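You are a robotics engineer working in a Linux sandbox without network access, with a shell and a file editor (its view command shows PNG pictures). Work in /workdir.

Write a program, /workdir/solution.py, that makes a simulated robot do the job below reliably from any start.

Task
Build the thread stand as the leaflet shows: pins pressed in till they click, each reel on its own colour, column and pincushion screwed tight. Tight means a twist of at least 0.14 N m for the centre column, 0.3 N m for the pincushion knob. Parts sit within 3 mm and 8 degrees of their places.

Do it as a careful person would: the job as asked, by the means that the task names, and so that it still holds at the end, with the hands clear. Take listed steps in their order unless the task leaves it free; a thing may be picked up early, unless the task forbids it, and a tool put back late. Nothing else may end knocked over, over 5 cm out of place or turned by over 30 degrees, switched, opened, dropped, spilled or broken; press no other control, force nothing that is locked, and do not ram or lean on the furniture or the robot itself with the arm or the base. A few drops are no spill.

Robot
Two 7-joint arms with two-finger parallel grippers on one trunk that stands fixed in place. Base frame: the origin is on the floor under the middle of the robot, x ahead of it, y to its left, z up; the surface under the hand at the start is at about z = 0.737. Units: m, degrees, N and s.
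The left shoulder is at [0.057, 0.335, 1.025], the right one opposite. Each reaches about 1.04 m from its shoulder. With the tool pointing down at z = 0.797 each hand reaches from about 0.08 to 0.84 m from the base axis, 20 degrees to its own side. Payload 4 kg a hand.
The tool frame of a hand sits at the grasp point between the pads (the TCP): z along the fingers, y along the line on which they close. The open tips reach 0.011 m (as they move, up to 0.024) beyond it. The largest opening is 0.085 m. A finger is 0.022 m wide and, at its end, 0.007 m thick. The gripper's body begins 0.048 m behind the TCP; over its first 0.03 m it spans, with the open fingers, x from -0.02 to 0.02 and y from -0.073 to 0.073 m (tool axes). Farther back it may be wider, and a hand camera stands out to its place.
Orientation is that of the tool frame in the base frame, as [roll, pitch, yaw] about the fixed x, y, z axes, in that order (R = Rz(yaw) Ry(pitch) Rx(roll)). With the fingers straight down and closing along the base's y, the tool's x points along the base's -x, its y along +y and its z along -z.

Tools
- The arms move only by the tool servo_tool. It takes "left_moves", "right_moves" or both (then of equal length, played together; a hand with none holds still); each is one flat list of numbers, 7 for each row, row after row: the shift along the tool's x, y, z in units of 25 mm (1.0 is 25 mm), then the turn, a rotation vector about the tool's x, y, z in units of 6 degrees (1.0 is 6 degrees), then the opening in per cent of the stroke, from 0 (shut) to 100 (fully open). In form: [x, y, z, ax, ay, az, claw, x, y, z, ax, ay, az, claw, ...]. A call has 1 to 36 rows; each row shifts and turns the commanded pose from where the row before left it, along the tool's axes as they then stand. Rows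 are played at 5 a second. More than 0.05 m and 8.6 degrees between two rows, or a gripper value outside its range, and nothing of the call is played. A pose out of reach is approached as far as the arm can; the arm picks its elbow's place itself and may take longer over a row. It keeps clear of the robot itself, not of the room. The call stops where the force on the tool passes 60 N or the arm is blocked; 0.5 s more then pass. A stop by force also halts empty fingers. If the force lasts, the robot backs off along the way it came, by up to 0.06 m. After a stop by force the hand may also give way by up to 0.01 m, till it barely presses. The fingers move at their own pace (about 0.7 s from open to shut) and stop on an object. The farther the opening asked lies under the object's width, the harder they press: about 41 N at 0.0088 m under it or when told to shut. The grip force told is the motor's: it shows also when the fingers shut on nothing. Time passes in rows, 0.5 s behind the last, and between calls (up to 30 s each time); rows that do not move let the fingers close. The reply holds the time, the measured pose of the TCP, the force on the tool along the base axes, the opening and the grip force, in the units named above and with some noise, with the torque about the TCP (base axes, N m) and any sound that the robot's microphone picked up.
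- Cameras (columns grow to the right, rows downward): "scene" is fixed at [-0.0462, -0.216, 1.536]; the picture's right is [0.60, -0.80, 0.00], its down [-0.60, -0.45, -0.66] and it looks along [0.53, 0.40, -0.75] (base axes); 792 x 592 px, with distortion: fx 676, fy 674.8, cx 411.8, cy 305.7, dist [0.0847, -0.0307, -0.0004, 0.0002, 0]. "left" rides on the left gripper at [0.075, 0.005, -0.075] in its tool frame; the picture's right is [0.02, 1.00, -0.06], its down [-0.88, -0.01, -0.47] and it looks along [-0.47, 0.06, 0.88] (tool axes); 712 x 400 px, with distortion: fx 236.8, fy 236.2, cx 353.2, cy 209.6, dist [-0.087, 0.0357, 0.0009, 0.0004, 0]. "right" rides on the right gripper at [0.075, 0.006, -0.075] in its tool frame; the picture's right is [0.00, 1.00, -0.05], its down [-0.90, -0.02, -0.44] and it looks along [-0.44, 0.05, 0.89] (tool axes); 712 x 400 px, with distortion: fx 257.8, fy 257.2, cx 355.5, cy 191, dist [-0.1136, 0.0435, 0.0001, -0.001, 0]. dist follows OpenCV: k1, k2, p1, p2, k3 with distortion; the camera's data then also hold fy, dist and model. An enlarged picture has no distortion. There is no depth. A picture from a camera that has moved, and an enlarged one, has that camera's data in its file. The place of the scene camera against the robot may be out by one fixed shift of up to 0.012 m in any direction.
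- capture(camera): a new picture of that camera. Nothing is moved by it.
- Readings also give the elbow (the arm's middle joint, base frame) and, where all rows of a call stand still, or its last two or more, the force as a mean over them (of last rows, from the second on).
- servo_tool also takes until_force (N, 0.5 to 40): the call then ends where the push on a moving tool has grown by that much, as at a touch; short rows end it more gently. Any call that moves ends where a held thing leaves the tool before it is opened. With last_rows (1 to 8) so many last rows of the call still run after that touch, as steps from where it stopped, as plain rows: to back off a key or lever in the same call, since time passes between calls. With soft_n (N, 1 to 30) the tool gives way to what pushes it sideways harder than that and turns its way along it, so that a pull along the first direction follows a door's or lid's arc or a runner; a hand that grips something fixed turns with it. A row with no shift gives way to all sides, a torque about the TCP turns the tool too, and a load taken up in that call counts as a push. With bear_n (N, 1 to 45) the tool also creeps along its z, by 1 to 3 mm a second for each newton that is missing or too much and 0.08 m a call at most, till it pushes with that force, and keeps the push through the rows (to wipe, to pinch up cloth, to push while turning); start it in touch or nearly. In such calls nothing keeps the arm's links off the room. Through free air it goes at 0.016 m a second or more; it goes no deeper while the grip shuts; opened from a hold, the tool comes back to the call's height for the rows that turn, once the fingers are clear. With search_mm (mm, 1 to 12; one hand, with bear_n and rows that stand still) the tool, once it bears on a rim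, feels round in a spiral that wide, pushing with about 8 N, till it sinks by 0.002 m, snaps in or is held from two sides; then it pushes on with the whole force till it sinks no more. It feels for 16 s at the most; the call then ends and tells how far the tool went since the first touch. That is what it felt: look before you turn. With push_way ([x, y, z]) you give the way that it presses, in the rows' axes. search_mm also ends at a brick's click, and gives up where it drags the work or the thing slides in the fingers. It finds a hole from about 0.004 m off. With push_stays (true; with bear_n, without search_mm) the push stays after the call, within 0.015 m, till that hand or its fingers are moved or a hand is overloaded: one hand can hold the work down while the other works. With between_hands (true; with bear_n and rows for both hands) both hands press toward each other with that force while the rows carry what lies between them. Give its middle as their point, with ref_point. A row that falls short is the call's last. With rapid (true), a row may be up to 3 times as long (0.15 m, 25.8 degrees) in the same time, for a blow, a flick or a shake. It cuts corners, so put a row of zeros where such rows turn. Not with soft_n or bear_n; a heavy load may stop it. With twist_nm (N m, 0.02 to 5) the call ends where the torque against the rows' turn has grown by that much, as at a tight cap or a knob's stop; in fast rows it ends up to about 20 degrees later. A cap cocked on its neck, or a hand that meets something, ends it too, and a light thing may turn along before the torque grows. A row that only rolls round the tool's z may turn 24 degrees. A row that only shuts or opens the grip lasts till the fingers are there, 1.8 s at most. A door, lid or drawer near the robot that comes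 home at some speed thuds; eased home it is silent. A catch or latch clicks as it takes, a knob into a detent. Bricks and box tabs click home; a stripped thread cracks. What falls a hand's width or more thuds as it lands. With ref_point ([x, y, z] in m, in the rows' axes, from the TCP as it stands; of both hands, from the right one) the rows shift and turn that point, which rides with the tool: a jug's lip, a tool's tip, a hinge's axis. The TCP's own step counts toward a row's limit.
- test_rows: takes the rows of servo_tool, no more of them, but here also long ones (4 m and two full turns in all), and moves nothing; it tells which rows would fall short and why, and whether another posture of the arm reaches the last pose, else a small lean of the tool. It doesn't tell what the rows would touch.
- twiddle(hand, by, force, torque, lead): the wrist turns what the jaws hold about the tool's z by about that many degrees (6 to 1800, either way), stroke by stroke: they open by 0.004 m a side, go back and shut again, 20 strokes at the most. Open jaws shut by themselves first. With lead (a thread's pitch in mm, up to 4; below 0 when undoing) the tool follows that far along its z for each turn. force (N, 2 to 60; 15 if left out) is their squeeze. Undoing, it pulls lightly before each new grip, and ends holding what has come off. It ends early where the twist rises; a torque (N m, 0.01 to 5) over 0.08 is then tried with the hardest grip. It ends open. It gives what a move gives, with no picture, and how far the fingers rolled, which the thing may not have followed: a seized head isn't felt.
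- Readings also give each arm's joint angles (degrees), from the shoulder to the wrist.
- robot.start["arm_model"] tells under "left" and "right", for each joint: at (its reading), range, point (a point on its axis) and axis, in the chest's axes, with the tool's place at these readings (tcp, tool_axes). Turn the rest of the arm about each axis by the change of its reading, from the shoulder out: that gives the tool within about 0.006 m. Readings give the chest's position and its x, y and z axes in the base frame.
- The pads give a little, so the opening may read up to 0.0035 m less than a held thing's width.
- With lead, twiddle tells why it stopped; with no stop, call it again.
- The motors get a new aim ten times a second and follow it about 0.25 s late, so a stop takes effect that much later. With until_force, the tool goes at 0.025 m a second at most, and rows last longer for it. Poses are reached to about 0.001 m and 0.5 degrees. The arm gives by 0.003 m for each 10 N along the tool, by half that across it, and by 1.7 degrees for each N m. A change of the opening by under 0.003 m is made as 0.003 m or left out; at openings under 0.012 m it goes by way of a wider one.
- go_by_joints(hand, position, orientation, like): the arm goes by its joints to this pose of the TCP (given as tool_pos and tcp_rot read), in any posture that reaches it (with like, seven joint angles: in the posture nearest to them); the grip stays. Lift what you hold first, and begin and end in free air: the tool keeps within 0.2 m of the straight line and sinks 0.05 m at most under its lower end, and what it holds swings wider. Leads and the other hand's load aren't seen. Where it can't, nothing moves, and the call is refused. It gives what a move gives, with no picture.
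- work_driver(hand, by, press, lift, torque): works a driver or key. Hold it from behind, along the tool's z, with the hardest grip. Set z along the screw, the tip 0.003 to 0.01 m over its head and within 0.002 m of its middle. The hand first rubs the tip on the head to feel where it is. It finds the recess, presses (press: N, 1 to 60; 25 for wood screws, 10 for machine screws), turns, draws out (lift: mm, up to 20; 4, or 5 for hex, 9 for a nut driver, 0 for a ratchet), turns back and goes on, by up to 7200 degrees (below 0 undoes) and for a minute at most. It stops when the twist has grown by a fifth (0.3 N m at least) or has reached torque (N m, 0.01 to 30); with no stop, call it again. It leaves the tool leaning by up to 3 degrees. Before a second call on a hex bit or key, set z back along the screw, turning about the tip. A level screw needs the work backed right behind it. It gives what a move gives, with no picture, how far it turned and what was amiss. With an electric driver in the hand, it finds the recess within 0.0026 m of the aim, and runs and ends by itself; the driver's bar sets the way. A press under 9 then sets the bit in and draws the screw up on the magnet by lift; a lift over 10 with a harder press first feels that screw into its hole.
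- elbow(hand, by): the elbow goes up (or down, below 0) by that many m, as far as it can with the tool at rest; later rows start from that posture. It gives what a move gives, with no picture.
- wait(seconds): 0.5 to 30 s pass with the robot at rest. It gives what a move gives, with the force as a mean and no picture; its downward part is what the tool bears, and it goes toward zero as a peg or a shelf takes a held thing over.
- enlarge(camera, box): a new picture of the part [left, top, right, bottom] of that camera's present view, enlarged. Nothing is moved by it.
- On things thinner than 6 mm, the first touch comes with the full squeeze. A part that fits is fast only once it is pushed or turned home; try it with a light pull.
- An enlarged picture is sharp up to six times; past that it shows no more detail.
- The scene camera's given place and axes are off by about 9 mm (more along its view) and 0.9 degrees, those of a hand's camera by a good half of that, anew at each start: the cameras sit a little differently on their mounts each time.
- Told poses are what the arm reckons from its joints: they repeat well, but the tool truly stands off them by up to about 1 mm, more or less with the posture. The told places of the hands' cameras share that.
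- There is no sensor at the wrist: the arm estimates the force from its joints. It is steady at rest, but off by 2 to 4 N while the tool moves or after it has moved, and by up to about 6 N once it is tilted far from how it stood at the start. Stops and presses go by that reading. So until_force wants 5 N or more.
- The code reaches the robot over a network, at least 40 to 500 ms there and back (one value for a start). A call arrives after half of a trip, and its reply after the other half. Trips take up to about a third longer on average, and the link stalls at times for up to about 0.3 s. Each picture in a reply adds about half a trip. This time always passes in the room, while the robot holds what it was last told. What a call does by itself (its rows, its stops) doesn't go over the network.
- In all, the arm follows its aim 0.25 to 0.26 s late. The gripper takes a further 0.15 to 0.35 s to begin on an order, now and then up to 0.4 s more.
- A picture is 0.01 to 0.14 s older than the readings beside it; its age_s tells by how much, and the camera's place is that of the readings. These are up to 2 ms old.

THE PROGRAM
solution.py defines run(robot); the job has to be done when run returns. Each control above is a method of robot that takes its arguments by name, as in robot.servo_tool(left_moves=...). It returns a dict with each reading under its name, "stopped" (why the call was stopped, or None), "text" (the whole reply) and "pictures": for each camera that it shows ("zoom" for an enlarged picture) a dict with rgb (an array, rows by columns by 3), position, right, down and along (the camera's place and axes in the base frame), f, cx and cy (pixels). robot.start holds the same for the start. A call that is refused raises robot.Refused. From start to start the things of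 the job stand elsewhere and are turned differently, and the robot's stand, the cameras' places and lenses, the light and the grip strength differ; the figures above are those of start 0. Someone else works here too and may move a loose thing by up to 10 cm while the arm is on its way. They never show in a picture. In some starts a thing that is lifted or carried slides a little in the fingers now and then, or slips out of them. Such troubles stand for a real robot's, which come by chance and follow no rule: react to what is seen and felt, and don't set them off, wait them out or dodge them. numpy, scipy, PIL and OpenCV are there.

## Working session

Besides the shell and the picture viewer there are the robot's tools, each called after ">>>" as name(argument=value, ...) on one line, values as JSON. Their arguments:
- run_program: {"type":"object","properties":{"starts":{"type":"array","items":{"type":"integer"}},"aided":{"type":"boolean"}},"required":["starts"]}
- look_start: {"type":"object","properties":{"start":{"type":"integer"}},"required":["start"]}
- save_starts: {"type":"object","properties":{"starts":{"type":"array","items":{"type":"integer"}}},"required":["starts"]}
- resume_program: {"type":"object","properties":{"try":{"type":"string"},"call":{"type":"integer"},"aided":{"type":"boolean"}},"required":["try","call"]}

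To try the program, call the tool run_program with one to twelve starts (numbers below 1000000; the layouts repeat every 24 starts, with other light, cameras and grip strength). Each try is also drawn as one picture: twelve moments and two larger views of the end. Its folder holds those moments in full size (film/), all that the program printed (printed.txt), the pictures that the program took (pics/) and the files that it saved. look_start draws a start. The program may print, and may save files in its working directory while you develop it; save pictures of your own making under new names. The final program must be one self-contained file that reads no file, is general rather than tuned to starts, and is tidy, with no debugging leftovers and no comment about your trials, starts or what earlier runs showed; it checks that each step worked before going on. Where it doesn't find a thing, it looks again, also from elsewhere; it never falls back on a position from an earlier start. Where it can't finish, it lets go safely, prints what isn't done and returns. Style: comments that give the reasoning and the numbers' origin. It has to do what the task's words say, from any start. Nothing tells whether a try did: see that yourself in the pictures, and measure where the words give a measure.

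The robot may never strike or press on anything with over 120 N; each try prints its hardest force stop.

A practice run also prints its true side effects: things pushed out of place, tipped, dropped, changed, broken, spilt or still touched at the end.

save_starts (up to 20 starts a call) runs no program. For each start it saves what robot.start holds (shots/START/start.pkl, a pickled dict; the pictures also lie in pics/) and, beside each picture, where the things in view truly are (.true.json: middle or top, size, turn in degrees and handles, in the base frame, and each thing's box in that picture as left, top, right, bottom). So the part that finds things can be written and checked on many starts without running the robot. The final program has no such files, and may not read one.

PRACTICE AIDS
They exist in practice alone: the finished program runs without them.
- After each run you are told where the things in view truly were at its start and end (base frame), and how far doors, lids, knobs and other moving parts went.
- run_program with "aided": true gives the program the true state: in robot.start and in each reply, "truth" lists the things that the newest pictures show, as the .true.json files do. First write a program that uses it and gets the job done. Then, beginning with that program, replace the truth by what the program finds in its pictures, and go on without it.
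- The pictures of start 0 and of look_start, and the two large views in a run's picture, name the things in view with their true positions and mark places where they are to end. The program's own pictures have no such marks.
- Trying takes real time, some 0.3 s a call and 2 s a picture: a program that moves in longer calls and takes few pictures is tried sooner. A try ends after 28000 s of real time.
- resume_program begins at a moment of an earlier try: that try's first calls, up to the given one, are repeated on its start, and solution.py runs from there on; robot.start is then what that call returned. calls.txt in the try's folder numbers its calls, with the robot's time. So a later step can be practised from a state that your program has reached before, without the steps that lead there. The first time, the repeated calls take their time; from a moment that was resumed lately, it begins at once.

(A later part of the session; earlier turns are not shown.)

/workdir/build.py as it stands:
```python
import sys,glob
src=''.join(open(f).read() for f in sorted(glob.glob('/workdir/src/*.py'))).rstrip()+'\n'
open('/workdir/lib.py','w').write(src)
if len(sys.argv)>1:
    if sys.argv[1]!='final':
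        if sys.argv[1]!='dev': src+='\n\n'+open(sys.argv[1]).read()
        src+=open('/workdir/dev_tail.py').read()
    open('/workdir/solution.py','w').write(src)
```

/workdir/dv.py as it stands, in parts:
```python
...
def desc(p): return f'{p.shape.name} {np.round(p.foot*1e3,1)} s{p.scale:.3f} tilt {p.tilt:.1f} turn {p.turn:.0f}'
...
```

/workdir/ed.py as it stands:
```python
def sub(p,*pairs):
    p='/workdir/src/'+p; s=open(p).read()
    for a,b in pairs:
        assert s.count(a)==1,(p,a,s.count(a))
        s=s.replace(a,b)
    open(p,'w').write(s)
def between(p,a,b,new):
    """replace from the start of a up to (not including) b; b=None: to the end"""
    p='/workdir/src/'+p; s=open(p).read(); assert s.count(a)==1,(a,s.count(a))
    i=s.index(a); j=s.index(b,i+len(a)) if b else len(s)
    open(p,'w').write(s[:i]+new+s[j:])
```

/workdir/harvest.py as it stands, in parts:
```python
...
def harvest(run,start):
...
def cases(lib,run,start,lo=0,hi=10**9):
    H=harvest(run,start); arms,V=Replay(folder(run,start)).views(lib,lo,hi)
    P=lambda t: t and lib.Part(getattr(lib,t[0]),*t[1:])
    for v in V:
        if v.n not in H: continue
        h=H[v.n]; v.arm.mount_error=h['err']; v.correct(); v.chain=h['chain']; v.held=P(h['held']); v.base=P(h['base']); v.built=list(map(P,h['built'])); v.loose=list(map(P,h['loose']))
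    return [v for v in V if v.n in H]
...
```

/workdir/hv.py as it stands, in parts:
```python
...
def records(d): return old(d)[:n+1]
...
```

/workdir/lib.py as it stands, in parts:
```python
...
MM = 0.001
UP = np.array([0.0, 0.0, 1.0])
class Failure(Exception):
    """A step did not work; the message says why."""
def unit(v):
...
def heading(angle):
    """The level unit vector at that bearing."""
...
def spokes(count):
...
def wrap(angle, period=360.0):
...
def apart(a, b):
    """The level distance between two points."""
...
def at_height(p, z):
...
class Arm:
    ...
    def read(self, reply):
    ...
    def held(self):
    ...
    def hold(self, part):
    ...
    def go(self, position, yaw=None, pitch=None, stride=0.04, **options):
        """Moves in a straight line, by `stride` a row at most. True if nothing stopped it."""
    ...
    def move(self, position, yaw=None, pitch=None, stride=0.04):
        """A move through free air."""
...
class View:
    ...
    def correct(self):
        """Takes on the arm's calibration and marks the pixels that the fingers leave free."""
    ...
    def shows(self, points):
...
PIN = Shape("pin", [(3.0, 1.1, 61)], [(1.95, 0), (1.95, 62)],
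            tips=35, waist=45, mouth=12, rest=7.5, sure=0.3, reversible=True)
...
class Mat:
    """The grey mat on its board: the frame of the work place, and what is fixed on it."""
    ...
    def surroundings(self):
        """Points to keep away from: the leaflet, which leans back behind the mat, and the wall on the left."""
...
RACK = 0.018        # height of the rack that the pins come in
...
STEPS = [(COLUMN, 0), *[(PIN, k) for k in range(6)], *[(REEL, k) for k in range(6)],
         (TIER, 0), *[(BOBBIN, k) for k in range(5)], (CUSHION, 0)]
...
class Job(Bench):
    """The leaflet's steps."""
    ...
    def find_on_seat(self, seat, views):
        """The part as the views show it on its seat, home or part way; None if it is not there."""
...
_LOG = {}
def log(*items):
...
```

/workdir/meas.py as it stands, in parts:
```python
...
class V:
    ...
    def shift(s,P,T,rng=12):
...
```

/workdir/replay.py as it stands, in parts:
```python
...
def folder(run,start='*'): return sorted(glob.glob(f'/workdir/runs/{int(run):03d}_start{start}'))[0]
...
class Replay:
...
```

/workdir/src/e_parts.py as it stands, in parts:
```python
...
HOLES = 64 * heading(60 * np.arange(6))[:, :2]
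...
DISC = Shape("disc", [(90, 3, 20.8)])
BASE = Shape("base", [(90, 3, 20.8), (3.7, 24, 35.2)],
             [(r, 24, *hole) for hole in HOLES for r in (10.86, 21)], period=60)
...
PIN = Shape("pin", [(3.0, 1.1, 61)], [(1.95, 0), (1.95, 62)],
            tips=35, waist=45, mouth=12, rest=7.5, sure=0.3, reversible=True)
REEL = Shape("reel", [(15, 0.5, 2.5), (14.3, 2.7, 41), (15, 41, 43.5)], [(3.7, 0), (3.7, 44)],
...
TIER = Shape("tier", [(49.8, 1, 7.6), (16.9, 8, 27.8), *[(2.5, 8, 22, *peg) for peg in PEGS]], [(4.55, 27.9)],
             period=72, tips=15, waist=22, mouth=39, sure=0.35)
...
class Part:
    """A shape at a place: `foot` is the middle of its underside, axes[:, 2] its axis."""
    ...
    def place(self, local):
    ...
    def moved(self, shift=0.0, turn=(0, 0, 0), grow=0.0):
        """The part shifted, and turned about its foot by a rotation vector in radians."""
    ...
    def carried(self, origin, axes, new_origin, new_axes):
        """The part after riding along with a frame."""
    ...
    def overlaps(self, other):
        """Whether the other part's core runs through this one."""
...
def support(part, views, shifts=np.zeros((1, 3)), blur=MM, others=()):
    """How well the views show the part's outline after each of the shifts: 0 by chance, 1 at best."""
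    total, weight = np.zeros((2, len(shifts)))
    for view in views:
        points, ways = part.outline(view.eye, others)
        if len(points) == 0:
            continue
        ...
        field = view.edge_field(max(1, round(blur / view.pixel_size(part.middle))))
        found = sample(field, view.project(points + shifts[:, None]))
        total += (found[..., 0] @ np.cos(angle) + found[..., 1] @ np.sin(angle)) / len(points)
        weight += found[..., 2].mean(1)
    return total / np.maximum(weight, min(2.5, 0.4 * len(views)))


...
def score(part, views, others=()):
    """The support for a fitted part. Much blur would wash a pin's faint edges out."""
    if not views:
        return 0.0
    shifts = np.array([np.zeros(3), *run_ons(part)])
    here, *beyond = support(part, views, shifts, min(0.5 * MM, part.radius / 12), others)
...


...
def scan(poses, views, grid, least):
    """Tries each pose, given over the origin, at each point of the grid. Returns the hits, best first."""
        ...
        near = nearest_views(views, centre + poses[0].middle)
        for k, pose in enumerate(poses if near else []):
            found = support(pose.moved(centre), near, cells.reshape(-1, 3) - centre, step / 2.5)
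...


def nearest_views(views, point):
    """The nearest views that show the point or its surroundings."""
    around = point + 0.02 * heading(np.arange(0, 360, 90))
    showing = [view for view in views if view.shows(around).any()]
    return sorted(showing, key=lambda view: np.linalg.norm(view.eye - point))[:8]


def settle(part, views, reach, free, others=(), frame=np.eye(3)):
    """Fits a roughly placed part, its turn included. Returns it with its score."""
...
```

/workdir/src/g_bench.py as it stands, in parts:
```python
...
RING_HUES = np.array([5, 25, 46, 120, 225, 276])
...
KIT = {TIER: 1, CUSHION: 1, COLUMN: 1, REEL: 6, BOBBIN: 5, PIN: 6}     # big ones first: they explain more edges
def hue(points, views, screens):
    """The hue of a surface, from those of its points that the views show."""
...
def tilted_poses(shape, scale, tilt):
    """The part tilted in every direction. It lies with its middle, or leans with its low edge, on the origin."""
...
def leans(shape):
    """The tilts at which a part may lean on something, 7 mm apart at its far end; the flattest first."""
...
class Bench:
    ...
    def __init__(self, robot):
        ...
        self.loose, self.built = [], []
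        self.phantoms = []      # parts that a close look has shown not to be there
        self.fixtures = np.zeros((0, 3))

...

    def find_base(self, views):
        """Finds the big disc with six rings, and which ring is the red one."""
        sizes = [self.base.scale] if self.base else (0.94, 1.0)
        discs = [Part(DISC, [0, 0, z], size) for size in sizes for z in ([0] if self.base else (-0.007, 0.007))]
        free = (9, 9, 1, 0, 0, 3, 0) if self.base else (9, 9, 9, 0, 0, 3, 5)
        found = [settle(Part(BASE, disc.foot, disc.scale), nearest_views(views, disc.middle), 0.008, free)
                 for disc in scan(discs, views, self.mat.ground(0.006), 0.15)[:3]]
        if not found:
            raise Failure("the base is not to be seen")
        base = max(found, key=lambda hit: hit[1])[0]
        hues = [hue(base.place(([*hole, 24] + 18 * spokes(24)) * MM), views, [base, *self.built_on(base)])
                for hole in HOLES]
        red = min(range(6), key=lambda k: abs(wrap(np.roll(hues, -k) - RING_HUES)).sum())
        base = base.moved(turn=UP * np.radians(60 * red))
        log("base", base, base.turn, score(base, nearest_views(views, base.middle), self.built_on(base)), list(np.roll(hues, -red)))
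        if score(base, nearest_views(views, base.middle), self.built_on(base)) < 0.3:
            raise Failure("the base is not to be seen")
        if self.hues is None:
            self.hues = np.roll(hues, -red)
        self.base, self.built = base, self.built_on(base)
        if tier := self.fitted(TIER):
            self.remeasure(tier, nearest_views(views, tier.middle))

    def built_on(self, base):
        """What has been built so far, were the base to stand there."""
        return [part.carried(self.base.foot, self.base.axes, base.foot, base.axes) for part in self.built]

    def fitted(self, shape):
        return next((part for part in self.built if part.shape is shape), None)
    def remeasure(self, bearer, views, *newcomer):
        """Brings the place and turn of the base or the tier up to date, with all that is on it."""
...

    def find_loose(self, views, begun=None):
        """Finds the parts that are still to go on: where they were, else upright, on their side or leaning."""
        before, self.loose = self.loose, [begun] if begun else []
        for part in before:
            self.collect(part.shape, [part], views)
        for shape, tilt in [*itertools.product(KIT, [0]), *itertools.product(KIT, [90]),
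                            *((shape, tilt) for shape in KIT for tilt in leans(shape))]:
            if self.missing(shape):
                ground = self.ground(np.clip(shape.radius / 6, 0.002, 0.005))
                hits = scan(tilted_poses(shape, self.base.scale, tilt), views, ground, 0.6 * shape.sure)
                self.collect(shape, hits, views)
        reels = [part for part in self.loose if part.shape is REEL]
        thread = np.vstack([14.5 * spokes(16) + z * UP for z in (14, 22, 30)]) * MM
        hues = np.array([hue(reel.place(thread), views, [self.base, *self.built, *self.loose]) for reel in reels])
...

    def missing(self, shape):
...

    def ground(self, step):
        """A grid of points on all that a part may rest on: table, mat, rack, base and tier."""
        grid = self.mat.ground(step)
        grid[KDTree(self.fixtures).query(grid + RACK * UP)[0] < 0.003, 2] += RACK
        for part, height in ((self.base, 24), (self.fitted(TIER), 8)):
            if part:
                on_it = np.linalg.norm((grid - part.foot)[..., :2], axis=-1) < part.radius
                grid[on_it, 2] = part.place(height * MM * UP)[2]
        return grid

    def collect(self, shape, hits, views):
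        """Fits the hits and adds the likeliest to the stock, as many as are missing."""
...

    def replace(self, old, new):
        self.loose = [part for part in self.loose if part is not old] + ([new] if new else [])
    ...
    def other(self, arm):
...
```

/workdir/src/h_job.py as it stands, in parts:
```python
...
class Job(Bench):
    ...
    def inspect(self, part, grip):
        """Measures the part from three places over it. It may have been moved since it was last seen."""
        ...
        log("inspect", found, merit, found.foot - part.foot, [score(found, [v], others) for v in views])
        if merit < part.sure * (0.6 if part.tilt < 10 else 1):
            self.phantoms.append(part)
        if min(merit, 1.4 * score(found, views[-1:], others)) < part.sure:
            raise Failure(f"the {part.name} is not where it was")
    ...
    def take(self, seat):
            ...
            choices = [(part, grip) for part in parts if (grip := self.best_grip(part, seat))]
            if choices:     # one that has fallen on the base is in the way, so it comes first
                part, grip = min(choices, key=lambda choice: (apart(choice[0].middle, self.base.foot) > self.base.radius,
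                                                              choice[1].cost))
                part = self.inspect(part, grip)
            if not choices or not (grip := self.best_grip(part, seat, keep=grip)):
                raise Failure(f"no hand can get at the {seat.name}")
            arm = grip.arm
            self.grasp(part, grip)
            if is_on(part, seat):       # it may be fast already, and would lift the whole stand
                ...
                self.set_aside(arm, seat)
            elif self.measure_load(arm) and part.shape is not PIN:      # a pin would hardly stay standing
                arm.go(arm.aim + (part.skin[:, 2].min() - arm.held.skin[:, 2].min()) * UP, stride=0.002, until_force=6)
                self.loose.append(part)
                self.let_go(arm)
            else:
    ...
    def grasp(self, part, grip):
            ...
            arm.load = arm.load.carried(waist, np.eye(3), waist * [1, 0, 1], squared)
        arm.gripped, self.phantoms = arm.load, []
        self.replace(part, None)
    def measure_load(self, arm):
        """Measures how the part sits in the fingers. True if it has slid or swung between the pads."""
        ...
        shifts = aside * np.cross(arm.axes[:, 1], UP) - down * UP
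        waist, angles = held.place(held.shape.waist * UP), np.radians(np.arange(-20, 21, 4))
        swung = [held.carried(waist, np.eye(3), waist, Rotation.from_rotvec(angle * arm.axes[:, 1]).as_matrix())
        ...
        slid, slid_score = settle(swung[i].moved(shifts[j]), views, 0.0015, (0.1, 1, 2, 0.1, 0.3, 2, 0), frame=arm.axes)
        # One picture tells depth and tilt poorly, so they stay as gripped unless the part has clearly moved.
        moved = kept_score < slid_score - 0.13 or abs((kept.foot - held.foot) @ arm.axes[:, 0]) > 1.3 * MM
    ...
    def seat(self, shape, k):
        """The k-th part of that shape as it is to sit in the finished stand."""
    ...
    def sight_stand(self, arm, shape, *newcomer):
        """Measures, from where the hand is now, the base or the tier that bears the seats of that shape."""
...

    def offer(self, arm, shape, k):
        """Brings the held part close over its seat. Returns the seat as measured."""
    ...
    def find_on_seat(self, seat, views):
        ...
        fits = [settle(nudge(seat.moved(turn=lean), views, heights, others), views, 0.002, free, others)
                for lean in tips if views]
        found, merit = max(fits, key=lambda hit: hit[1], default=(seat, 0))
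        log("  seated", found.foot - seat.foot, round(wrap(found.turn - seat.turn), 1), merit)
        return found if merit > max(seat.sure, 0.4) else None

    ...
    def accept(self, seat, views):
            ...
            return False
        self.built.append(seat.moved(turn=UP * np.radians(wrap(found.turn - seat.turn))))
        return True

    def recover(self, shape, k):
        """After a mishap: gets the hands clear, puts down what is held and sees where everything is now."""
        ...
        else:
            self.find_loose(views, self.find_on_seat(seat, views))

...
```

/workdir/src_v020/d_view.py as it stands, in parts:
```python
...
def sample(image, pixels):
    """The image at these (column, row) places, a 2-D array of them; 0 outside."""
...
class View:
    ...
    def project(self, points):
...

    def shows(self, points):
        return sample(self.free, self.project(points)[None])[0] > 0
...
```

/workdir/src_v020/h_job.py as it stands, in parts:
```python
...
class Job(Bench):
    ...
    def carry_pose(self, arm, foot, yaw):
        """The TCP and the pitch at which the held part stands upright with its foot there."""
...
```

```bash
cd /workdir && python3 - <<'EOF'
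from ed import *
sub('e_parts.py',
("tips=35, waist=45, mouth=12, rest=7.5, sure=0.3","tips=35, waist=45, mouth=12, rest=9, sure=0.3"),
("        for k, pose in enumerate(poses if near else []):","        for k, pose in enumerate(poses):"),
('''    """The nearest views that show the point or its surroundings."""
    around = point + 0.02 * heading(np.arange(0, 360, 90))
    showing = [view for view in views if view.shows(around).any()]
    return sorted(showing, key=lambda view: np.linalg.norm(view.eye - point))[:8]
''','''    """The eight nearest views, as far as possible of those that show the point or its surroundings."""
    around = point + 0.02 * spokes(4)
    return sorted(views, key=lambda view: (not view.shows(around).any(), np.linalg.norm(view.eye - point)))[:8]
'''),
('''    if not views:
        return part, 0.0
''',''),
('''    if not views:
        return 0.0
''',''),
)
between('g_bench.py','    def find_base(self, views):','    def built_on(','''    def find_base(self, views):
        """Finds the big disc with six rings, and which ring is the red one."""
        sizes = [self.base.scale] if self.base else (0.94, 1.0)
        discs = [Part(DISC, [0, 0, z], size) for size in sizes for z in ([0] if self.base else (-0.007, 0.007))]
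        guesses = [Part(BASE, disc.foot, disc.scale) for disc in scan(discs, views, self.mat.ground(0.006), 0.15)[:3]]
        free, found = (9, 9, 9, 0, 0, 3, 5), []
        if self.base:
            guesses = [self.base, *(self.base.moved(at_height(guess.foot - self.base.foot, 0)) for guess in guesses)]
            free = (9, 9, 0, 0, 0, 3, 0)
        for guess, reach in itertools.product(guesses, (0.003, 0.008)):
            near = nearest_views(views, guess.middle)
            base = settle(guess, near, reach, free, self.built_on(guess))[0]
            hues = [hue(base.place(([*hole, 24] + 18 * spokes(24)) * MM), views, [base, *self.built_on(base)])
                    for hole in HOLES]
            red = min(range(6), key=lambda k: abs(wrap(np.roll(hues, -k) - RING_HUES)).sum())
            base = base.moved(turn=UP * np.radians(60 * red))
            found.append((score(base, near, self.built_on(base)), base, np.roll(hues, -red)))
        merit, base, hues = max(found, key=lambda hit: hit[0], default=(0, None, None))
        log("base", base, base and base.turn, merit, hues)
        if merit < 0.3:
            raise Failure("the base is not to be seen")
        if not self.base:
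            self.hues = hues
        self.base, self.built = base, self.built_on(base)
        if tier := self.fitted(TIER):
            self.remeasure(tier, nearest_views(views, tier.middle))

''')
between('g_bench.py','    def find_loose(self','        reels = [part for','''    def find_loose(self, views, begun=None):
        """Finds the parts that are still to go on: where they were, else upright, on their side or leaning."""
        before, self.loose = self.loose, [begun] if begun else []
        found = self.examine(before, views)
        for shape, tilt in [*itertools.product(KIT, [0]), *itertools.product(KIT, [90]),
                            *((shape, tilt) for shape in KIT for tilt in leans(shape))]:
            self.collect(found, 1.35)       # beyond doubt; the others have to wait for their rivals
            if self.missing(shape):
                ground = self.ground(np.clip(shape.radius / 6, 0.002, 0.005))
                hits = scan(tilted_poses(shape, self.base.scale, tilt), views, ground, 0.6 * shape.sure)
                found += self.examine(hits, views, self.missing(shape) + 12)
        self.collect(found, 0)
''')
between('g_bench.py','    def collect(self','    def replace(','''    def examine(self, hits, views, most=None):
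        """Fits the hits that nothing known explains. Returns those that pass, each with a measure of trust."""
        known = [self.base, *self.built, *self.loose]
        rings = self.base.place(np.c_[HOLES, np.zeros(6)] * MM)     # a ring looks much like a bobbin from above
        hits = [hit for hit in hits if not any(part.overlaps(hit) for part in known)
                and (hit.tilt > 30 or min(apart(hit.middle, ring) for ring in rings) > 0.008)]
        found = [settle(hit, nearest_views(views, hit.middle), 0.003, (3, 3, 3, 3, 3, 3, 0), self.near(hit))
                 for hit in hits[:most]]
        return [(part, merit / part.sure * 0.8 ** sum(map(part.matches, self.tried)))
                for part, merit in found if merit > part.sure]

    def collect(self, found, least):
        """Adds the most trusted parts to the stock, as many as are missing."""
        for part, trust in sorted(found, key=lambda hit: -hit[1]):
            if trust > least and self.missing(part.shape) and not any(other.overlaps(part) for other in self.loose):
                log("collect", part, trust)
                self.loose.append(part)

''')
sub('g_bench.py',("        self.phantoms = []      # parts that a close look has shown not to be there\n","        self.tried = []     # parts that a hand went for in vain\n"))
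sub('h_job.py',
('''        if merit < part.sure * (0.6 if part.tilt < 10 else 1):
            self.phantoms.append(part)
''',''),
("arm.gripped, self.phantoms = arm.load, []","arm.gripped, self.tried = arm.load, self.tried[:-1]"),
('''            if choices:     # one that has fallen on the base is in the way, so it comes first
                part, grip = min(choices, key=lambda choice: (apart(choice[0].middle, self.base.foot) > self.base.radius,
                                                              choice[1].cost))
                part = self.inspect(part, grip)
''','''            if choices:     # one that has fallen on the base is in the way, so it comes first
                part, grip = min(choices, key=lambda choice: (
                    apart(choice[0].middle, self.base.foot) > self.base.radius, choice[1].cost))
                self.tried.append(part)
                part = self.inspect(part, grip)
            else:
                self.tried += parts
'''),
("for lean in tips if views]","for lean in tips]"),
("max(fits, key=lambda hit: hit[1], default=(seat, 0))","max(fits, key=lambda hit: hit[1])"),
("return found if merit > max(seat.sure, 0.4) else None","return found if merit > 0.85 * seat.sure else None"),
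('''        self.built.append(seat.moved(turn=UP * np.radians(wrap(found.turn - seat.turn))))
''','''        self.built.append(seat.moved(turn=UP * np.radians(wrap(found.turn - seat.turn))))
        for arm in self.arms:
            arm.heard = ""
'''),
)
between('h_job.py',"        waist, angles = held.place(held.shape.waist * UP), np.radians","        # One picture tells depth",'''        waist, fits = held.place(held.shape.waist * UP), []
        for angle in np.radians(np.arange(-21, 22, 3)):
            swung = held.carried(waist, np.eye(3), waist, Rotation.from_rotvec(angle * arm.axes[:, 1]).as_matrix())
            merits = support(swung, views, shifts, min(MM, held.radius / 6)) - (12 * abs(aside) + 2 * abs(down))[:, 0]
            swung = swung.moved(shifts[merits.argmax()])
            fits.append((*settle(swung, views, 0.0015, (0.1, 1, 2, 0.1, 0.5, 2, 0), frame=arm.axes), abs(angle)))
        slid, slid_score, _ = max(fits, key=lambda hit: hit[1] - 0.3 * hit[2])
''')
EOF
python3 build.py; cat t9.py t15.py
```

```text
from dv import *
from harvest import cases
import sys,io,re
for run,st in eval(sys.argv[1]):
  out={}
  for v in cases(lib,run,st):
    if v.chain[0]!='measure_load': continue
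    if len(sys.argv)>2 and v.held.shape.name not in sys.argv[2].split(): continue
    a=types.SimpleNamespace(gripped=v.held.carried(v.tcp,v.tool,0,np.eye(3)),position=v.tcp,axes=v.tool,look=lambda *a:v,hold=lambda p:out.update(p=p))
    lib._LOG['file']=f=io.StringIO()
    try: Job.measure_load(None,a)
    except Failure as e: print(e)
    l=f.getvalue().strip()
    if 'SLID' in l or v.held.shape is TIER: print(st,v.n,v.chain[1],v.held.shape.name,l,round(out['p'].turn,1))
    out.setdefault(v.held.shape.name,[]).append(float(re.search(r'\[(\S+)',l)[1]))
  print(st,{k:(min(x),max(x)) for k,x in out.items() if k!='p'})
"""stock taking offline: python3 t15.py RUN START LO HI (job state from call STATE)"""
from dv import *
import resume,sys,io
run,st,lo,hi,at=map(int,sys.argv[1:6])
R=Replay(folder(run,st)); J=resume.load(lib,R,resume.state(run,st,at)); J.phantoms=[]
arms,V=R.views(lib,lo,hi+1)
for a in J.arms: arms[a.side].mount_error=a.mount_error; a.load=None
for v in V: v.correct()
for k in range(int(sys.argv[6])): J.built.append(J.seat(PIN,k))
lib._LOG['file']=f=io.StringIO(); t=time.time(); J.find_base(V)
oc=J.collect
def col(shape,hits,views):
    f.truncate(0); f.seek(0); oc(shape,hits,views); L=f.getvalue().strip().split('\n')
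    if len(hits)>1: print('%.0fs'%(time.time()-t),len(hits),' |'.join(l[7:].replace('s0.9','s').replace('tilt','t') for l in L[:3]),flush=True)
J.collect=col; J.find_loose(V)
print(len(V),[desc(p) for p in J.loose if p.tilt>10])
```

```bash
cd /workdir && export OMP_NUM_THREADS=1 && sed -i 's/P=lambda t: t and lib.Part(getattr(lib,t\[0\]),\*t\[1:\])/P=lambda t: t and lib.Part(getattr(lib,t[0]),t[1],t[2],lib.Rotation.from_matrix(t[3]).as_matrix(),t[4])/' harvest.py && cat > t16.py <<'EOF'
"""stock taking offline on every survey of a run: python3 t16.py RUN START [max surveys] [skip]"""
from dv import *
from harvest import cases
import sys,io,itertools
run,st=map(int,sys.argv[1:3]); V=cases(lib,run,st)
groups=[]
for v in V:
    if v.chain[0]!='survey': continue
    if groups and v.n-groups[-1][-1].n<8 and len(groups[-1])<24: groups[-1].append(v)
    else: groups.append([v])
for v in V: v.correct()
R=Replay(folder(run,st)); J=Job(R); lib._LOG['file']=f=io.StringIO()
for gi,G in enumerate(groups[:int(sys.argv[3]) if len(sys.argv)>3 else 99]):
    t=time.time(); f.truncate(0); f.seek(0); v=G[-1]
    try:
        if gi==0:
            J.mat=Mat(G,0.747); J.find_base(G); J.mat=Mat(G,J.base.foot[2]); J.find_loose(G)
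            covered=J.mat.covered
            for part in [J.base,*J.loose]:
                if part.shape is not PIN: covered=covered[np.linalg.norm((covered-part.middle)[:,:2],axis=1)>part.radius+0.01]
            J.fixtures=np.vstack([covered+h*UP for h in (RACK/3,RACK)])
        else:
            J.base,J.built,J.loose=v.base,v.built,v.loose; J.find_base(G); seat=J.seat(*STEPS[len(J.built)])
            on=J.find_on_seat(seat,G); J.find_loose(G,on)
    except Failure as e: print(e)
    L=f.getvalue().split('\n'); tr={}
    for l in L:
        if l.startswith('collect'): tr.setdefault(l.split('(')[0].split()[-1],[]).append(float(l.split()[-1]))
    print(st,v.n,'%.0fs'%(time.time()-t),' |'.join(l.split('[')[0].replace('base base','').replace('tilt0.0','') for l in L if not l.startswith('collect')),' '.join(f'{k[:4]}{len(x)}:{min(x):.2f}' for k,x in tr.items()),[desc(p) for p in J.loose if p.tilt>10],'MISSING'*any(map(J.missing,KIT)),flush=True)
    for v in G: v.fields={}
EOF
(python3 t16.py 26 22; python3 t16.py 26 5;python3 t16.py 20 5 5 ) > o1.txt 2>&1 & (python3 t9.py "[(26,15),(26,11),(20,15),(20,11)]" | cut -c1-150; python3 t16.py 26 15 ) > o2.txt 2>&1; wait; cat o1.txt o2.txt
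```

```text
Still running in the background as job /tmp/bash_jobs.1000/21fc89b04c54 (pid 6522).
```

```bash
cd /workdir && cat o1.txt o2.txt; ps aux --sort=-%cpu | head -3 | cut -c1-150
```

```text
15 142 offer pin load SLID (0.5 0.2 -0.0) [0.389 0.776] (11.4 -0.0 -6.8) 20.5 -41.4
15 390 take pin load SLID (-1.1 -0.1 0.0) [0.417 0.765] (-0.1 -0.2 12.4) -0.473 -0.0
15 570 take reel load SLID (1.3 -0.1 0.0) [0.711 0.77] (-1.6 -0.2 1.4) -2.69 -0.5
15 651 set_aside tier load (-0.1 -0.2 0.0) [0.616 0.618] (-0.0 -0.2 -0.2) -0.00816 1.8
15 674 take tier load SLID (-1.4 0.2 -0.0) [0.559 0.593] (-1.8 -0.0 0.9) -0.328 1.8
15 694 take tier load (0.2 -0.1 -0.0) [0.63 0.633] (0.0 -0.1 0.2) -0.652 0.8
15 697 offer tier load (-0.1 0.3 0.0) [0.61 0.614] (0.0 0.3 -0.3) -0.235 34.4
15 {'column': (0.468, 0.645), 'pin': (0.389, 0.81), 'reel': (0.613, 0.724), 'tier': (0.559, 0.63), 'bobbin': (0.491, 0.624)}
11 631 take tier load (0.6 -0.5 -0.0) [0.656 0.657] (0.4 -0.5 0.2) -0.273 6.4
11 707 take tier load (-0.6 -0.2 0.0) [0.632 0.629] (-0.3 -0.2 -0.3) -0.0038 5.2
11 710 offer tier load (-0.3 0.6 -0.0) [0.654 0.655] (-0.6 0.6 0.3) -0.207 31.1
11 {'column': (0.499, 0.637), 'pin': (0.493, 0.766), 'reel': (0.563, 0.789), 'tier': (0.632, 0.656), 'bobbin': (0.43, 0.631), 'pincushion': (0.665, 0.
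15 {'column': (0.471, 0.66), 'pin': (0.598, 0.736)}
11 210 offer pin load SLID (-0.6 -0.2 -0.0) [0.487 0.789] (2.7 -0.2 -3.7) 8.91 -10.6
11 303 take pin load SLID (0.7 -0.5 0.0) [0.534 0.712] (14.1 -0.3 -6.4) 20.6 1.4
11 702 take tier load (-0.8 -0.2 0.0) [0.638 0.638] (-0.6 -0.2 -0.2) 0.118 6.4
11 705 offer tier load (-0.9 0.3 -0.0) [0.637 0.638] (-0.8 0.3 -0.2) -0.16 30.8
11 759 offer bobbin load SLID (0.5 -0.1 0.0) [0.0541 0.507] (0.1 -0.4 3.4) -0.61 55.1
11 {'column': (0.502, 0.645), 'pin': (0.487, 0.726), 'reel': (0.554, 0.799), 'tier': (0.637, 0.638), 'bobbin': (0.0541, 0.704)}
USER       PID %CPU %MEM    VSZ   RSS TTY      STAT START   TIME COMMAND
```

```bash
cd /workdir && kill -- -$(cat /tmp/bash_jobs.1000/21fc89b04c54/pid); export OMP_NUM_THREADS=1; python3 - <<'EOF'
s=open('t16.py').read()
a=s.index("run,st="); b=s.index("R=Replay")
s=s[:a]+'''run,st=map(int,sys.argv[1:3])
from harvest import harvest
H=harvest(run,st); groups=[]
for n,h in H.items():
    if h['chain'][0]!='survey': continue
    if groups and n-groups[-1][-1]<8 and len(groups[-1])<24: groups[-1].append(n)
    else: groups.append([n])
RR=records(folder(run,st)); ERR={RR[n][1]['camera']:h['err'] for n,h in H.items()}
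'''+s[b:]
s=s.replace("    t=time.time(); f.trunc","    G=cases(lib,run,st,G[0],G[-1]+1)\n    for v in G: v.arm.mount_error=ERR[v.arm.side]; v.correct()\n    t=time.time(); f.trunc")
open('t16.py','w').write(s)
EOF
timeout -s INT 200 python3 -m cProfile -s cumtime t16.py 26 22 1 2>&1 | head -24 | cut -c1-220
```

```text
         51037442 function calls (51018370 primitive calls) in 199.917 seconds

   Ordered by: cumulative time

   ncalls  tottime  percall  cumtime  percall filename:lineno(function)
    531/1    0.005    0.000  199.917  199.917 {built-in method builtins.exec}
        1    0.003    0.003  199.917  199.917 t16.py:1(<module>)
       13    0.237    0.018  192.574   14.813 lib.py:677(scan)
        1    0.001    0.001  192.062  192.062 lib.py:926(find_loose)
    13807   37.056    0.003  191.323    0.014 lib.py:608(support)
   399483   67.948    0.000   67.948    0.000 lib.py:339(project)
   114482   14.308    0.000   55.787    0.000 lib.py:580(outline)
   178201    0.215    0.000   28.177    0.000 lib.py:302(sample)
   178201   26.753    0.000   26.753    0.000 {remap}
   117825    6.243    0.000   14.301    0.000 lib.py:563(hides)
  1243349    6.607    0.000    6.607    0.000 {method 'reduce' of 'numpy.ufunc' objects}
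        1    0.001    0.001    6.154    6.154 lib.py:877(find_base)
   618444    2.179    0.000    5.500    0.000 lib.py:34(heading)
   123389    1.651    0.000    5.267    0.000 numeric.py:1556(cross)
       49    0.001    0.000    5.260    0.107 lib.py:705(settle)
   638173    1.946    0.000    4.129    0.000 _linalg.py:2623(norm)
   558034    2.237    0.000    3.900    0.000 _shape_base_impl.py:1211(tile)
       56    0.167    0.003    3.889    0.069 lib.py:647(fit)
   339329    2.247    0.000    3.379    0.000 function_base.py:26(linspace)
```

```bash
cd /workdir && export OMP_NUM_THREADS=1; python3 - <<'EOF'
from ed import *
sub('d_view.py',('''    def shows(self, points):''','''    def project_shifted(self, points, shifts):
        """As `project`, for each point after each shift. The searches spend most of their time here."""
        lens = self.axes @ [[self.f, 0, 0], [0, self.f, 0], [*self.centre, 1]]
        u, v, depth = map(np.add.outer, np.float32(shifts @ lens).T, np.float32((points - self.eye) @ lens).T)
        np.maximum(depth, 1e-3, out=depth)
        return u / depth, v / depth

    def shows(self, points):'''))
sub('e_parts.py',('''        found = sample(field, view.project(points + shifts[:, None]))
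        total += (found[..., 0] @ np.cos(angle) + found[..., 1] @ np.sin(angle)) / len(points)
        weight += found[..., 2].mean(1)
''','''        found = cv2.remap(field, *view.project_shifted(points, shifts), cv2.INTER_LINEAR).reshape(len(shifts), -1)
        total += found @ np.float32(heading(np.degrees(angle))).ravel() / len(points)
        weight += found @ np.float32(np.tile(UP, len(points))) / len(points)
'''))
EOF
python3 build.py; for s in 15 22 5 11; do grep "^6[24] collect" runs/026_start$s/log.txt | awk '{k=$3; if(!(k in n)) o[++m]=k; n[k]++; if($NF>0.3) s[k]=s[k]" "$NF} END{for(i=1;i<=m;i++) printf "%s:%s; ",substr(o[i],1,4),s[o[i]]; print ""}'; done; timeout -s INT 60 python3 -m cProfile -s tottime t16.py 26 22 1 2>&1 | head -14 | cut -c1-200
```

```text
tier: 0.559; pinc: 0.669 0.481 0.415 0.387 0.314 0.314 0.306; colu: 0.599 0.301; reel: 0.853 0.812 0.806 0.787 0.749 0.745; bobb: 0.737 0.65 0.603 0.321 0.453 0.418; pin: 0.452 0.383 0.381 0.377 0.377 0.371; 
tier: 0.565; pinc: 0.668 0.419 0.383 0.378 0.373 0.364; colu: 0.619; reel: 0.849 0.832 0.822 0.821 0.777 0.302 0.6; bobb: 0.768 0.756 0.652 0.591 0.381 0.37; pin: 0.539 0.467 0.462 0.418 0.41 0.405; 
tier: 0.553; pinc: 0.668 0.439 0.42 0.39; colu: 0.588 0.306; reel: 0.839 0.821 0.814 0.811 0.809 0.801 0.325 0.321; bobb: 0.762 0.76 0.755 0.707 0.634; pin: 0.608 0.482 0.478 0.436 0.431 0.424 0.407; 
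tier: 0.618; pinc: 0.679 0.39 0.363 0.358; colu: 0.616 0.353; reel: 0.862 0.859 0.84 0.828 0.814 0.806 0.314; bobb: 0.772 0.686 0.658 0.588 0.56; pin: 0.511 0.501 0.466 0.459 0.449 0.447; 
         25627354 function calls (25608280 primitive calls) in 59.952 seconds

   Ordered by: internal time

   ncalls  tottime  percall  cumtime  percall filename:lineno(function)
   110227   14.309    0.000   14.309    0.000 {remap}
    58988    6.804    0.000   27.227    0.000 lib.py:587(outline)
    55819    5.150    0.000    5.150    0.000 lib.py:343(project_shifted)
   527733    3.323    0.000    3.323    0.000 {method 'reduce' of 'numpy.ufunc' objects}
    61612    3.172    0.000    7.297    0.000 lib.py:570(hides)
     6978    2.263    0.000   52.704    0.008 lib.py:615(support)
   166430    2.018    0.000    2.018    0.000 lib.py:339(project)
   383273    1.689    0.000    3.979    0.000 lib.py:34(heading)
   365059    1.605    0.000    2.769    0.000 _shape_base_impl.py:1211(tile)
```

```bash
cd /workdir && export OMP_NUM_THREADS=1; python3 - <<'EOF'
from ed import *
sub('g_bench.py',("            self.collect(found, 1.35)       # beyond doubt; the others have to wait for their rivals\n",
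"            self.collect(found, 1)      # what was tried in vain has to wait till all its rivals are known\n"),
("0.8 ** sum(","0.7 ** sum("))
sub('h_job.py',('''        self.measure_load(arm)
        views = self.sight_stand(arm, shape, arm.held)
        seat = self.seat(shape, k)
''','''        moved = self.measure_load(arm)
        views = self.sight_stand(arm, shape, arm.held)
        seat = self.seat(shape, k)
        if shape is PIN and moved:
            self.touch_off(arm, seat.foot + mouth - 0.01 * heading(yaw), yaw)
'''),
('''    def offer(self, arm, shape, k):''','''    def touch_off(self, arm, spot, yaw):
        """A picture puts the held pin's tip on a line of sight; touching the base tells where on that line."""
        arm.go(*arm.carry_pose(spot + 0.02 * UP, yaw), until_force=8)
        arm.go(*arm.carry_pose(spot - 0.02 * UP, yaw), stride=0.002, until_force=6)
        pin = arm.held
        sight = pin.foot - arm.position - arm.axes @ arm.mount
        tip = pin.foot + sight * (spot[2] - pin.foot[2]) / sight[2]
        pads = arm.position + arm.axes @ arm.gripped.place(PIN.waist * UP)
        log("  touch", tip - pin.foot, np.degrees(np.linalg.norm(np.cross(pin.axis, unit(pads - tip)))))
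        arm.hold(pin.moved(tip - pin.foot, np.cross(pin.axis, unit(pads - tip))))
        arm.move(arm.aim + 0.02 * UP)

    def offer(self, arm, shape, k):'''),
("np.arange(-21, 22, 3)","np.arange(-27, 28, 3)"))
EOF
python3 build.py; (timeout 500 python3 t16.py 26 22; timeout 100 python3 t16.py 26 5 ) > o1.txt 2>&1 & (timeout 500 python3 t16.py 26 15 3) > o2.txt 2>&1; wait; cat o1.txt o2.txt
```

```text
22 62 43s  (558.0 137.3 754.1) s0.958  -131 0.752  | tier1:1.61 pinc1:1.34 colu1:1.47 reel6:1.28 bobb5:1.03 pin6:1.35 ['bobbin [616.3 119.7 783.6] s0.958 tilt 97.1 turn -13', 'reel [590.6 601.1 760.7] s0.958 tilt 92.9 turn 1'] 
22 742 59s  (558.5 137.5 753.8) s0.958  -134 0.581  |  sight (3.1 1.1 0.0) -0.129 0.586 |  seated (0.2 0.2 4.3) 0 0.17 | bobb3:1.05 pinc1:1.34 ['bobbin [353.4 101.3 750.7] s0.958 tilt 33.6 turn 3'] 
22 798 59s  (558.4 137.6 754.5) s0.958  -134 0.583  |  sight (3.1 1.0 0.0) -0.0567 0.588 |  seated (-0.3 -0.3 3.9) -0.2 0.162 | bobb3:1.12 pinc1:1.33 ['bobbin [353.3 101.1 750.4] s0.958 tilt 33.3 turn 3'] 
22 854 57s  (558.5 137.6 753.8) s0.958  -134 0.58  |  sight (3.0 1.0 0.0) -0.181 0.583 |  seated (0.4 -0.5 4.1) -0.1 0.179 | bobb3:1.06 pinc1:1.34 ['bobbin [353.4 101.2 750.9] s0.958 tilt 33.1 turn 3'] 
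22 940 13s  (558.6 137.6 754.4) s0.958  -134 0.582  |  sight (1.5 1.6 0.0) -0.156 0.59 |  seated (-0.2 -0.2 3.9) 0 0.157 | bobb3:1.06 pinc1:1.33 ['bobbin [353.5 101.2 750.9] s0.958 tilt 34.8 turn 3'] 
5 62 14s  (569.2 124.7 752.3) s0.958  173 0.749  | tier1:1.58 pinc1:1.34 colu1:1.40 reel6:1.46 bobb5:1.51 pin6:1.36 [] 
5 392 9s  (569.3 125.2 752.3) s0.958  167 0.697  |  seated (-0.4 -0.2 -2.7) -0 -0.0217 | bobb5:1.49 tier1:1.57 reel6:1.45 pinc1:1.34 pin1:1.35 [] 
15 64 31s  (529.5 171.4 740.4) s0.955  178 0.639  | tier1:1.60 pinc1:1.34 colu1:1.43 reel6:1.35 bobb5:1.16 pin6:1.24 ['bobbin [277.  -78.7 739.9] s0.955 tilt 90.0 turn 77', 'bobbin [300.2  71.  739.7] s0.955 tilt 91.4 turn 77'] 
15 217 39s  (529.8 171.7 740.6) s0.955  178 0.579  |  seated (-0.0 0.0 -4.0) 0 -0.0271 | bobb5:1.18 pin6:1.30 reel6:1.34 tier1:1.51 pinc1:1.35 ['bobbin [276.9 -78.5 739.8] s0.955 tilt 90.0 turn 76', 'bobbin [300.   71.1 739.8] s0.955 tilt 92.2 turn 80', 'pin [438.5 170.9 764.1] s0.955 tilt 88.8 turn -70'] 
15 874 14s  (530.1 171.5 740.2) s0.955  179 0.498  |  sight (-0.8 1.3 0.0) -0.547 0.491 |  seated (1.7 -0.6 0.7) 0.3 0.541 | pinc1:1.35 bobb2:1.24 ['bobbin [276.8 -78.5 739.8] s0.955 tilt 90.2 turn 76', 'bobbin [300.   71.2 739.8] s0.955 tilt 91.7 turn 79'] 
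```

```bash
cd /workdir && export OMP_NUM_THREADS=1; python3 - <<'EOF'
from ed import *
sub('g_bench.py',
("def find_loose(self, views, begun=None):","def find_loose(self, views, in_work=None, begun=None):"),
("ground = self.ground(np.clip(shape.radius / 6, 0.002, 0.005))","ground = self.ground(np.clip(shape.radius / 6, 0.002, 0.005), shape is in_work)"),
("        self.collect(found, 0)\n","        self.collect(found, 0.3)        # even a faint likeness is worth a close look\n"),
('''    def ground(self, step):
        """A grid of points on all that a part may rest on: table, mat, rack, base and tier."""
''','''    def ground(self, step, dropped):
        """A grid of points on what a part may rest on: table, mat and rack; if it was dropped, base and tier too."""
'''),
("            if part:\n                on_it","            if part and dropped:\n                on_it"),
('''        """Fits the hits that nothing known explains. Returns those that pass, each with a measure of trust."""
        known = [self.base, *self.built, *self.loose]
        rings = self.base.place(np.c_[HOLES, np.zeros(6)] * MM)     # a ring looks much like a bobbin from above
        hits = [hit for hit in hits if not any(part.overlaps(hit) for part in known)
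                and (hit.tilt > 30 or min(apart(hit.middle, ring) for ring in rings) > 0.008)]
''','''        """Fits the hits that nothing known explains. Returns each with a measure of trust, over 1 if it is sure."""
        hits = [hit for hit in hits if not any(part.overlaps(hit) for part in [self.base, *self.built, *self.loose])]
'''),
('''        return [(part, merit / part.sure * 0.7 ** sum(map(part.matches, self.tried)))
                for part, merit in found if merit > part.sure]
''','''        return [(part, merit / part.sure * 0.7 ** sum(map(part.matches, self.tried))) for part, merit in found]
'''))
sub('h_job.py',("self.find_loose(views, self.find_on_seat(seat, views))","self.find_loose(views, shape, self.find_on_seat(seat, views))"))
EOF
sed -i 's/J.find_loose(G,on)/J.find_loose(G,seat.shape,on)/' t16.py; python3 build.py dev; python3 names.py | grep -v "unused local"; (timeout 500 python3 t16.py 26 22 1 ) > o1.txt 2>&1 & (timeout 500 python3 t16.py 26 15 2) > o2.txt 2>&1; wait; cat o1.txt o2.txt
```

```text
unused globals {'run'}
unused defs {'__init__', 'run'}
unused attrs set()
unknown attrs {'MARGIN', 'STEP', 'THICK', 'append', 'reshape', 'sum'}
long lines [777, 1084, 1114]
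22 62 69s  (558.0 137.3 754.1) s0.958  -131 0.752  | tier1:1.61 pinc1:1.34 colu1:1.47 reel6:1.28 bobb5:1.24 pin6:1.35 ['bobbin [354.  101.1 750.9] s0.958 tilt 34.7 turn 3', 'reel [590.6 601.1 760.7] s0.958 tilt 92.9 turn 1'] 
15 64 32s  (529.5 171.4 740.4) s0.955  178 0.639  | tier1:1.60 pinc1:1.34 colu1:1.43 reel6:1.35 bobb5:1.16 pin6:1.24 ['bobbin [277.  -78.7 739.9] s0.955 tilt 90.0 turn 77', 'bobbin [300.2  71.  739.7] s0.955 tilt 91.4 turn 77'] 
15 217 37s  (529.8 171.7 740.6) s0.955  178 0.579  |  seated (-0.0 0.0 -4.0) 0 -0.0271 | bobb5:1.18 pin6:1.30 reel6:1.34 tier1:1.51 pinc1:1.35 ['bobbin [276.9 -78.5 739.8] s0.955 tilt 90.0 turn 76', 'bobbin [300.   71.1 739.8] s0.955 tilt 92.2 turn 80', 'pin [438.5 170.9 764.1] s0.955 tilt 88.8 turn -70'] 
```

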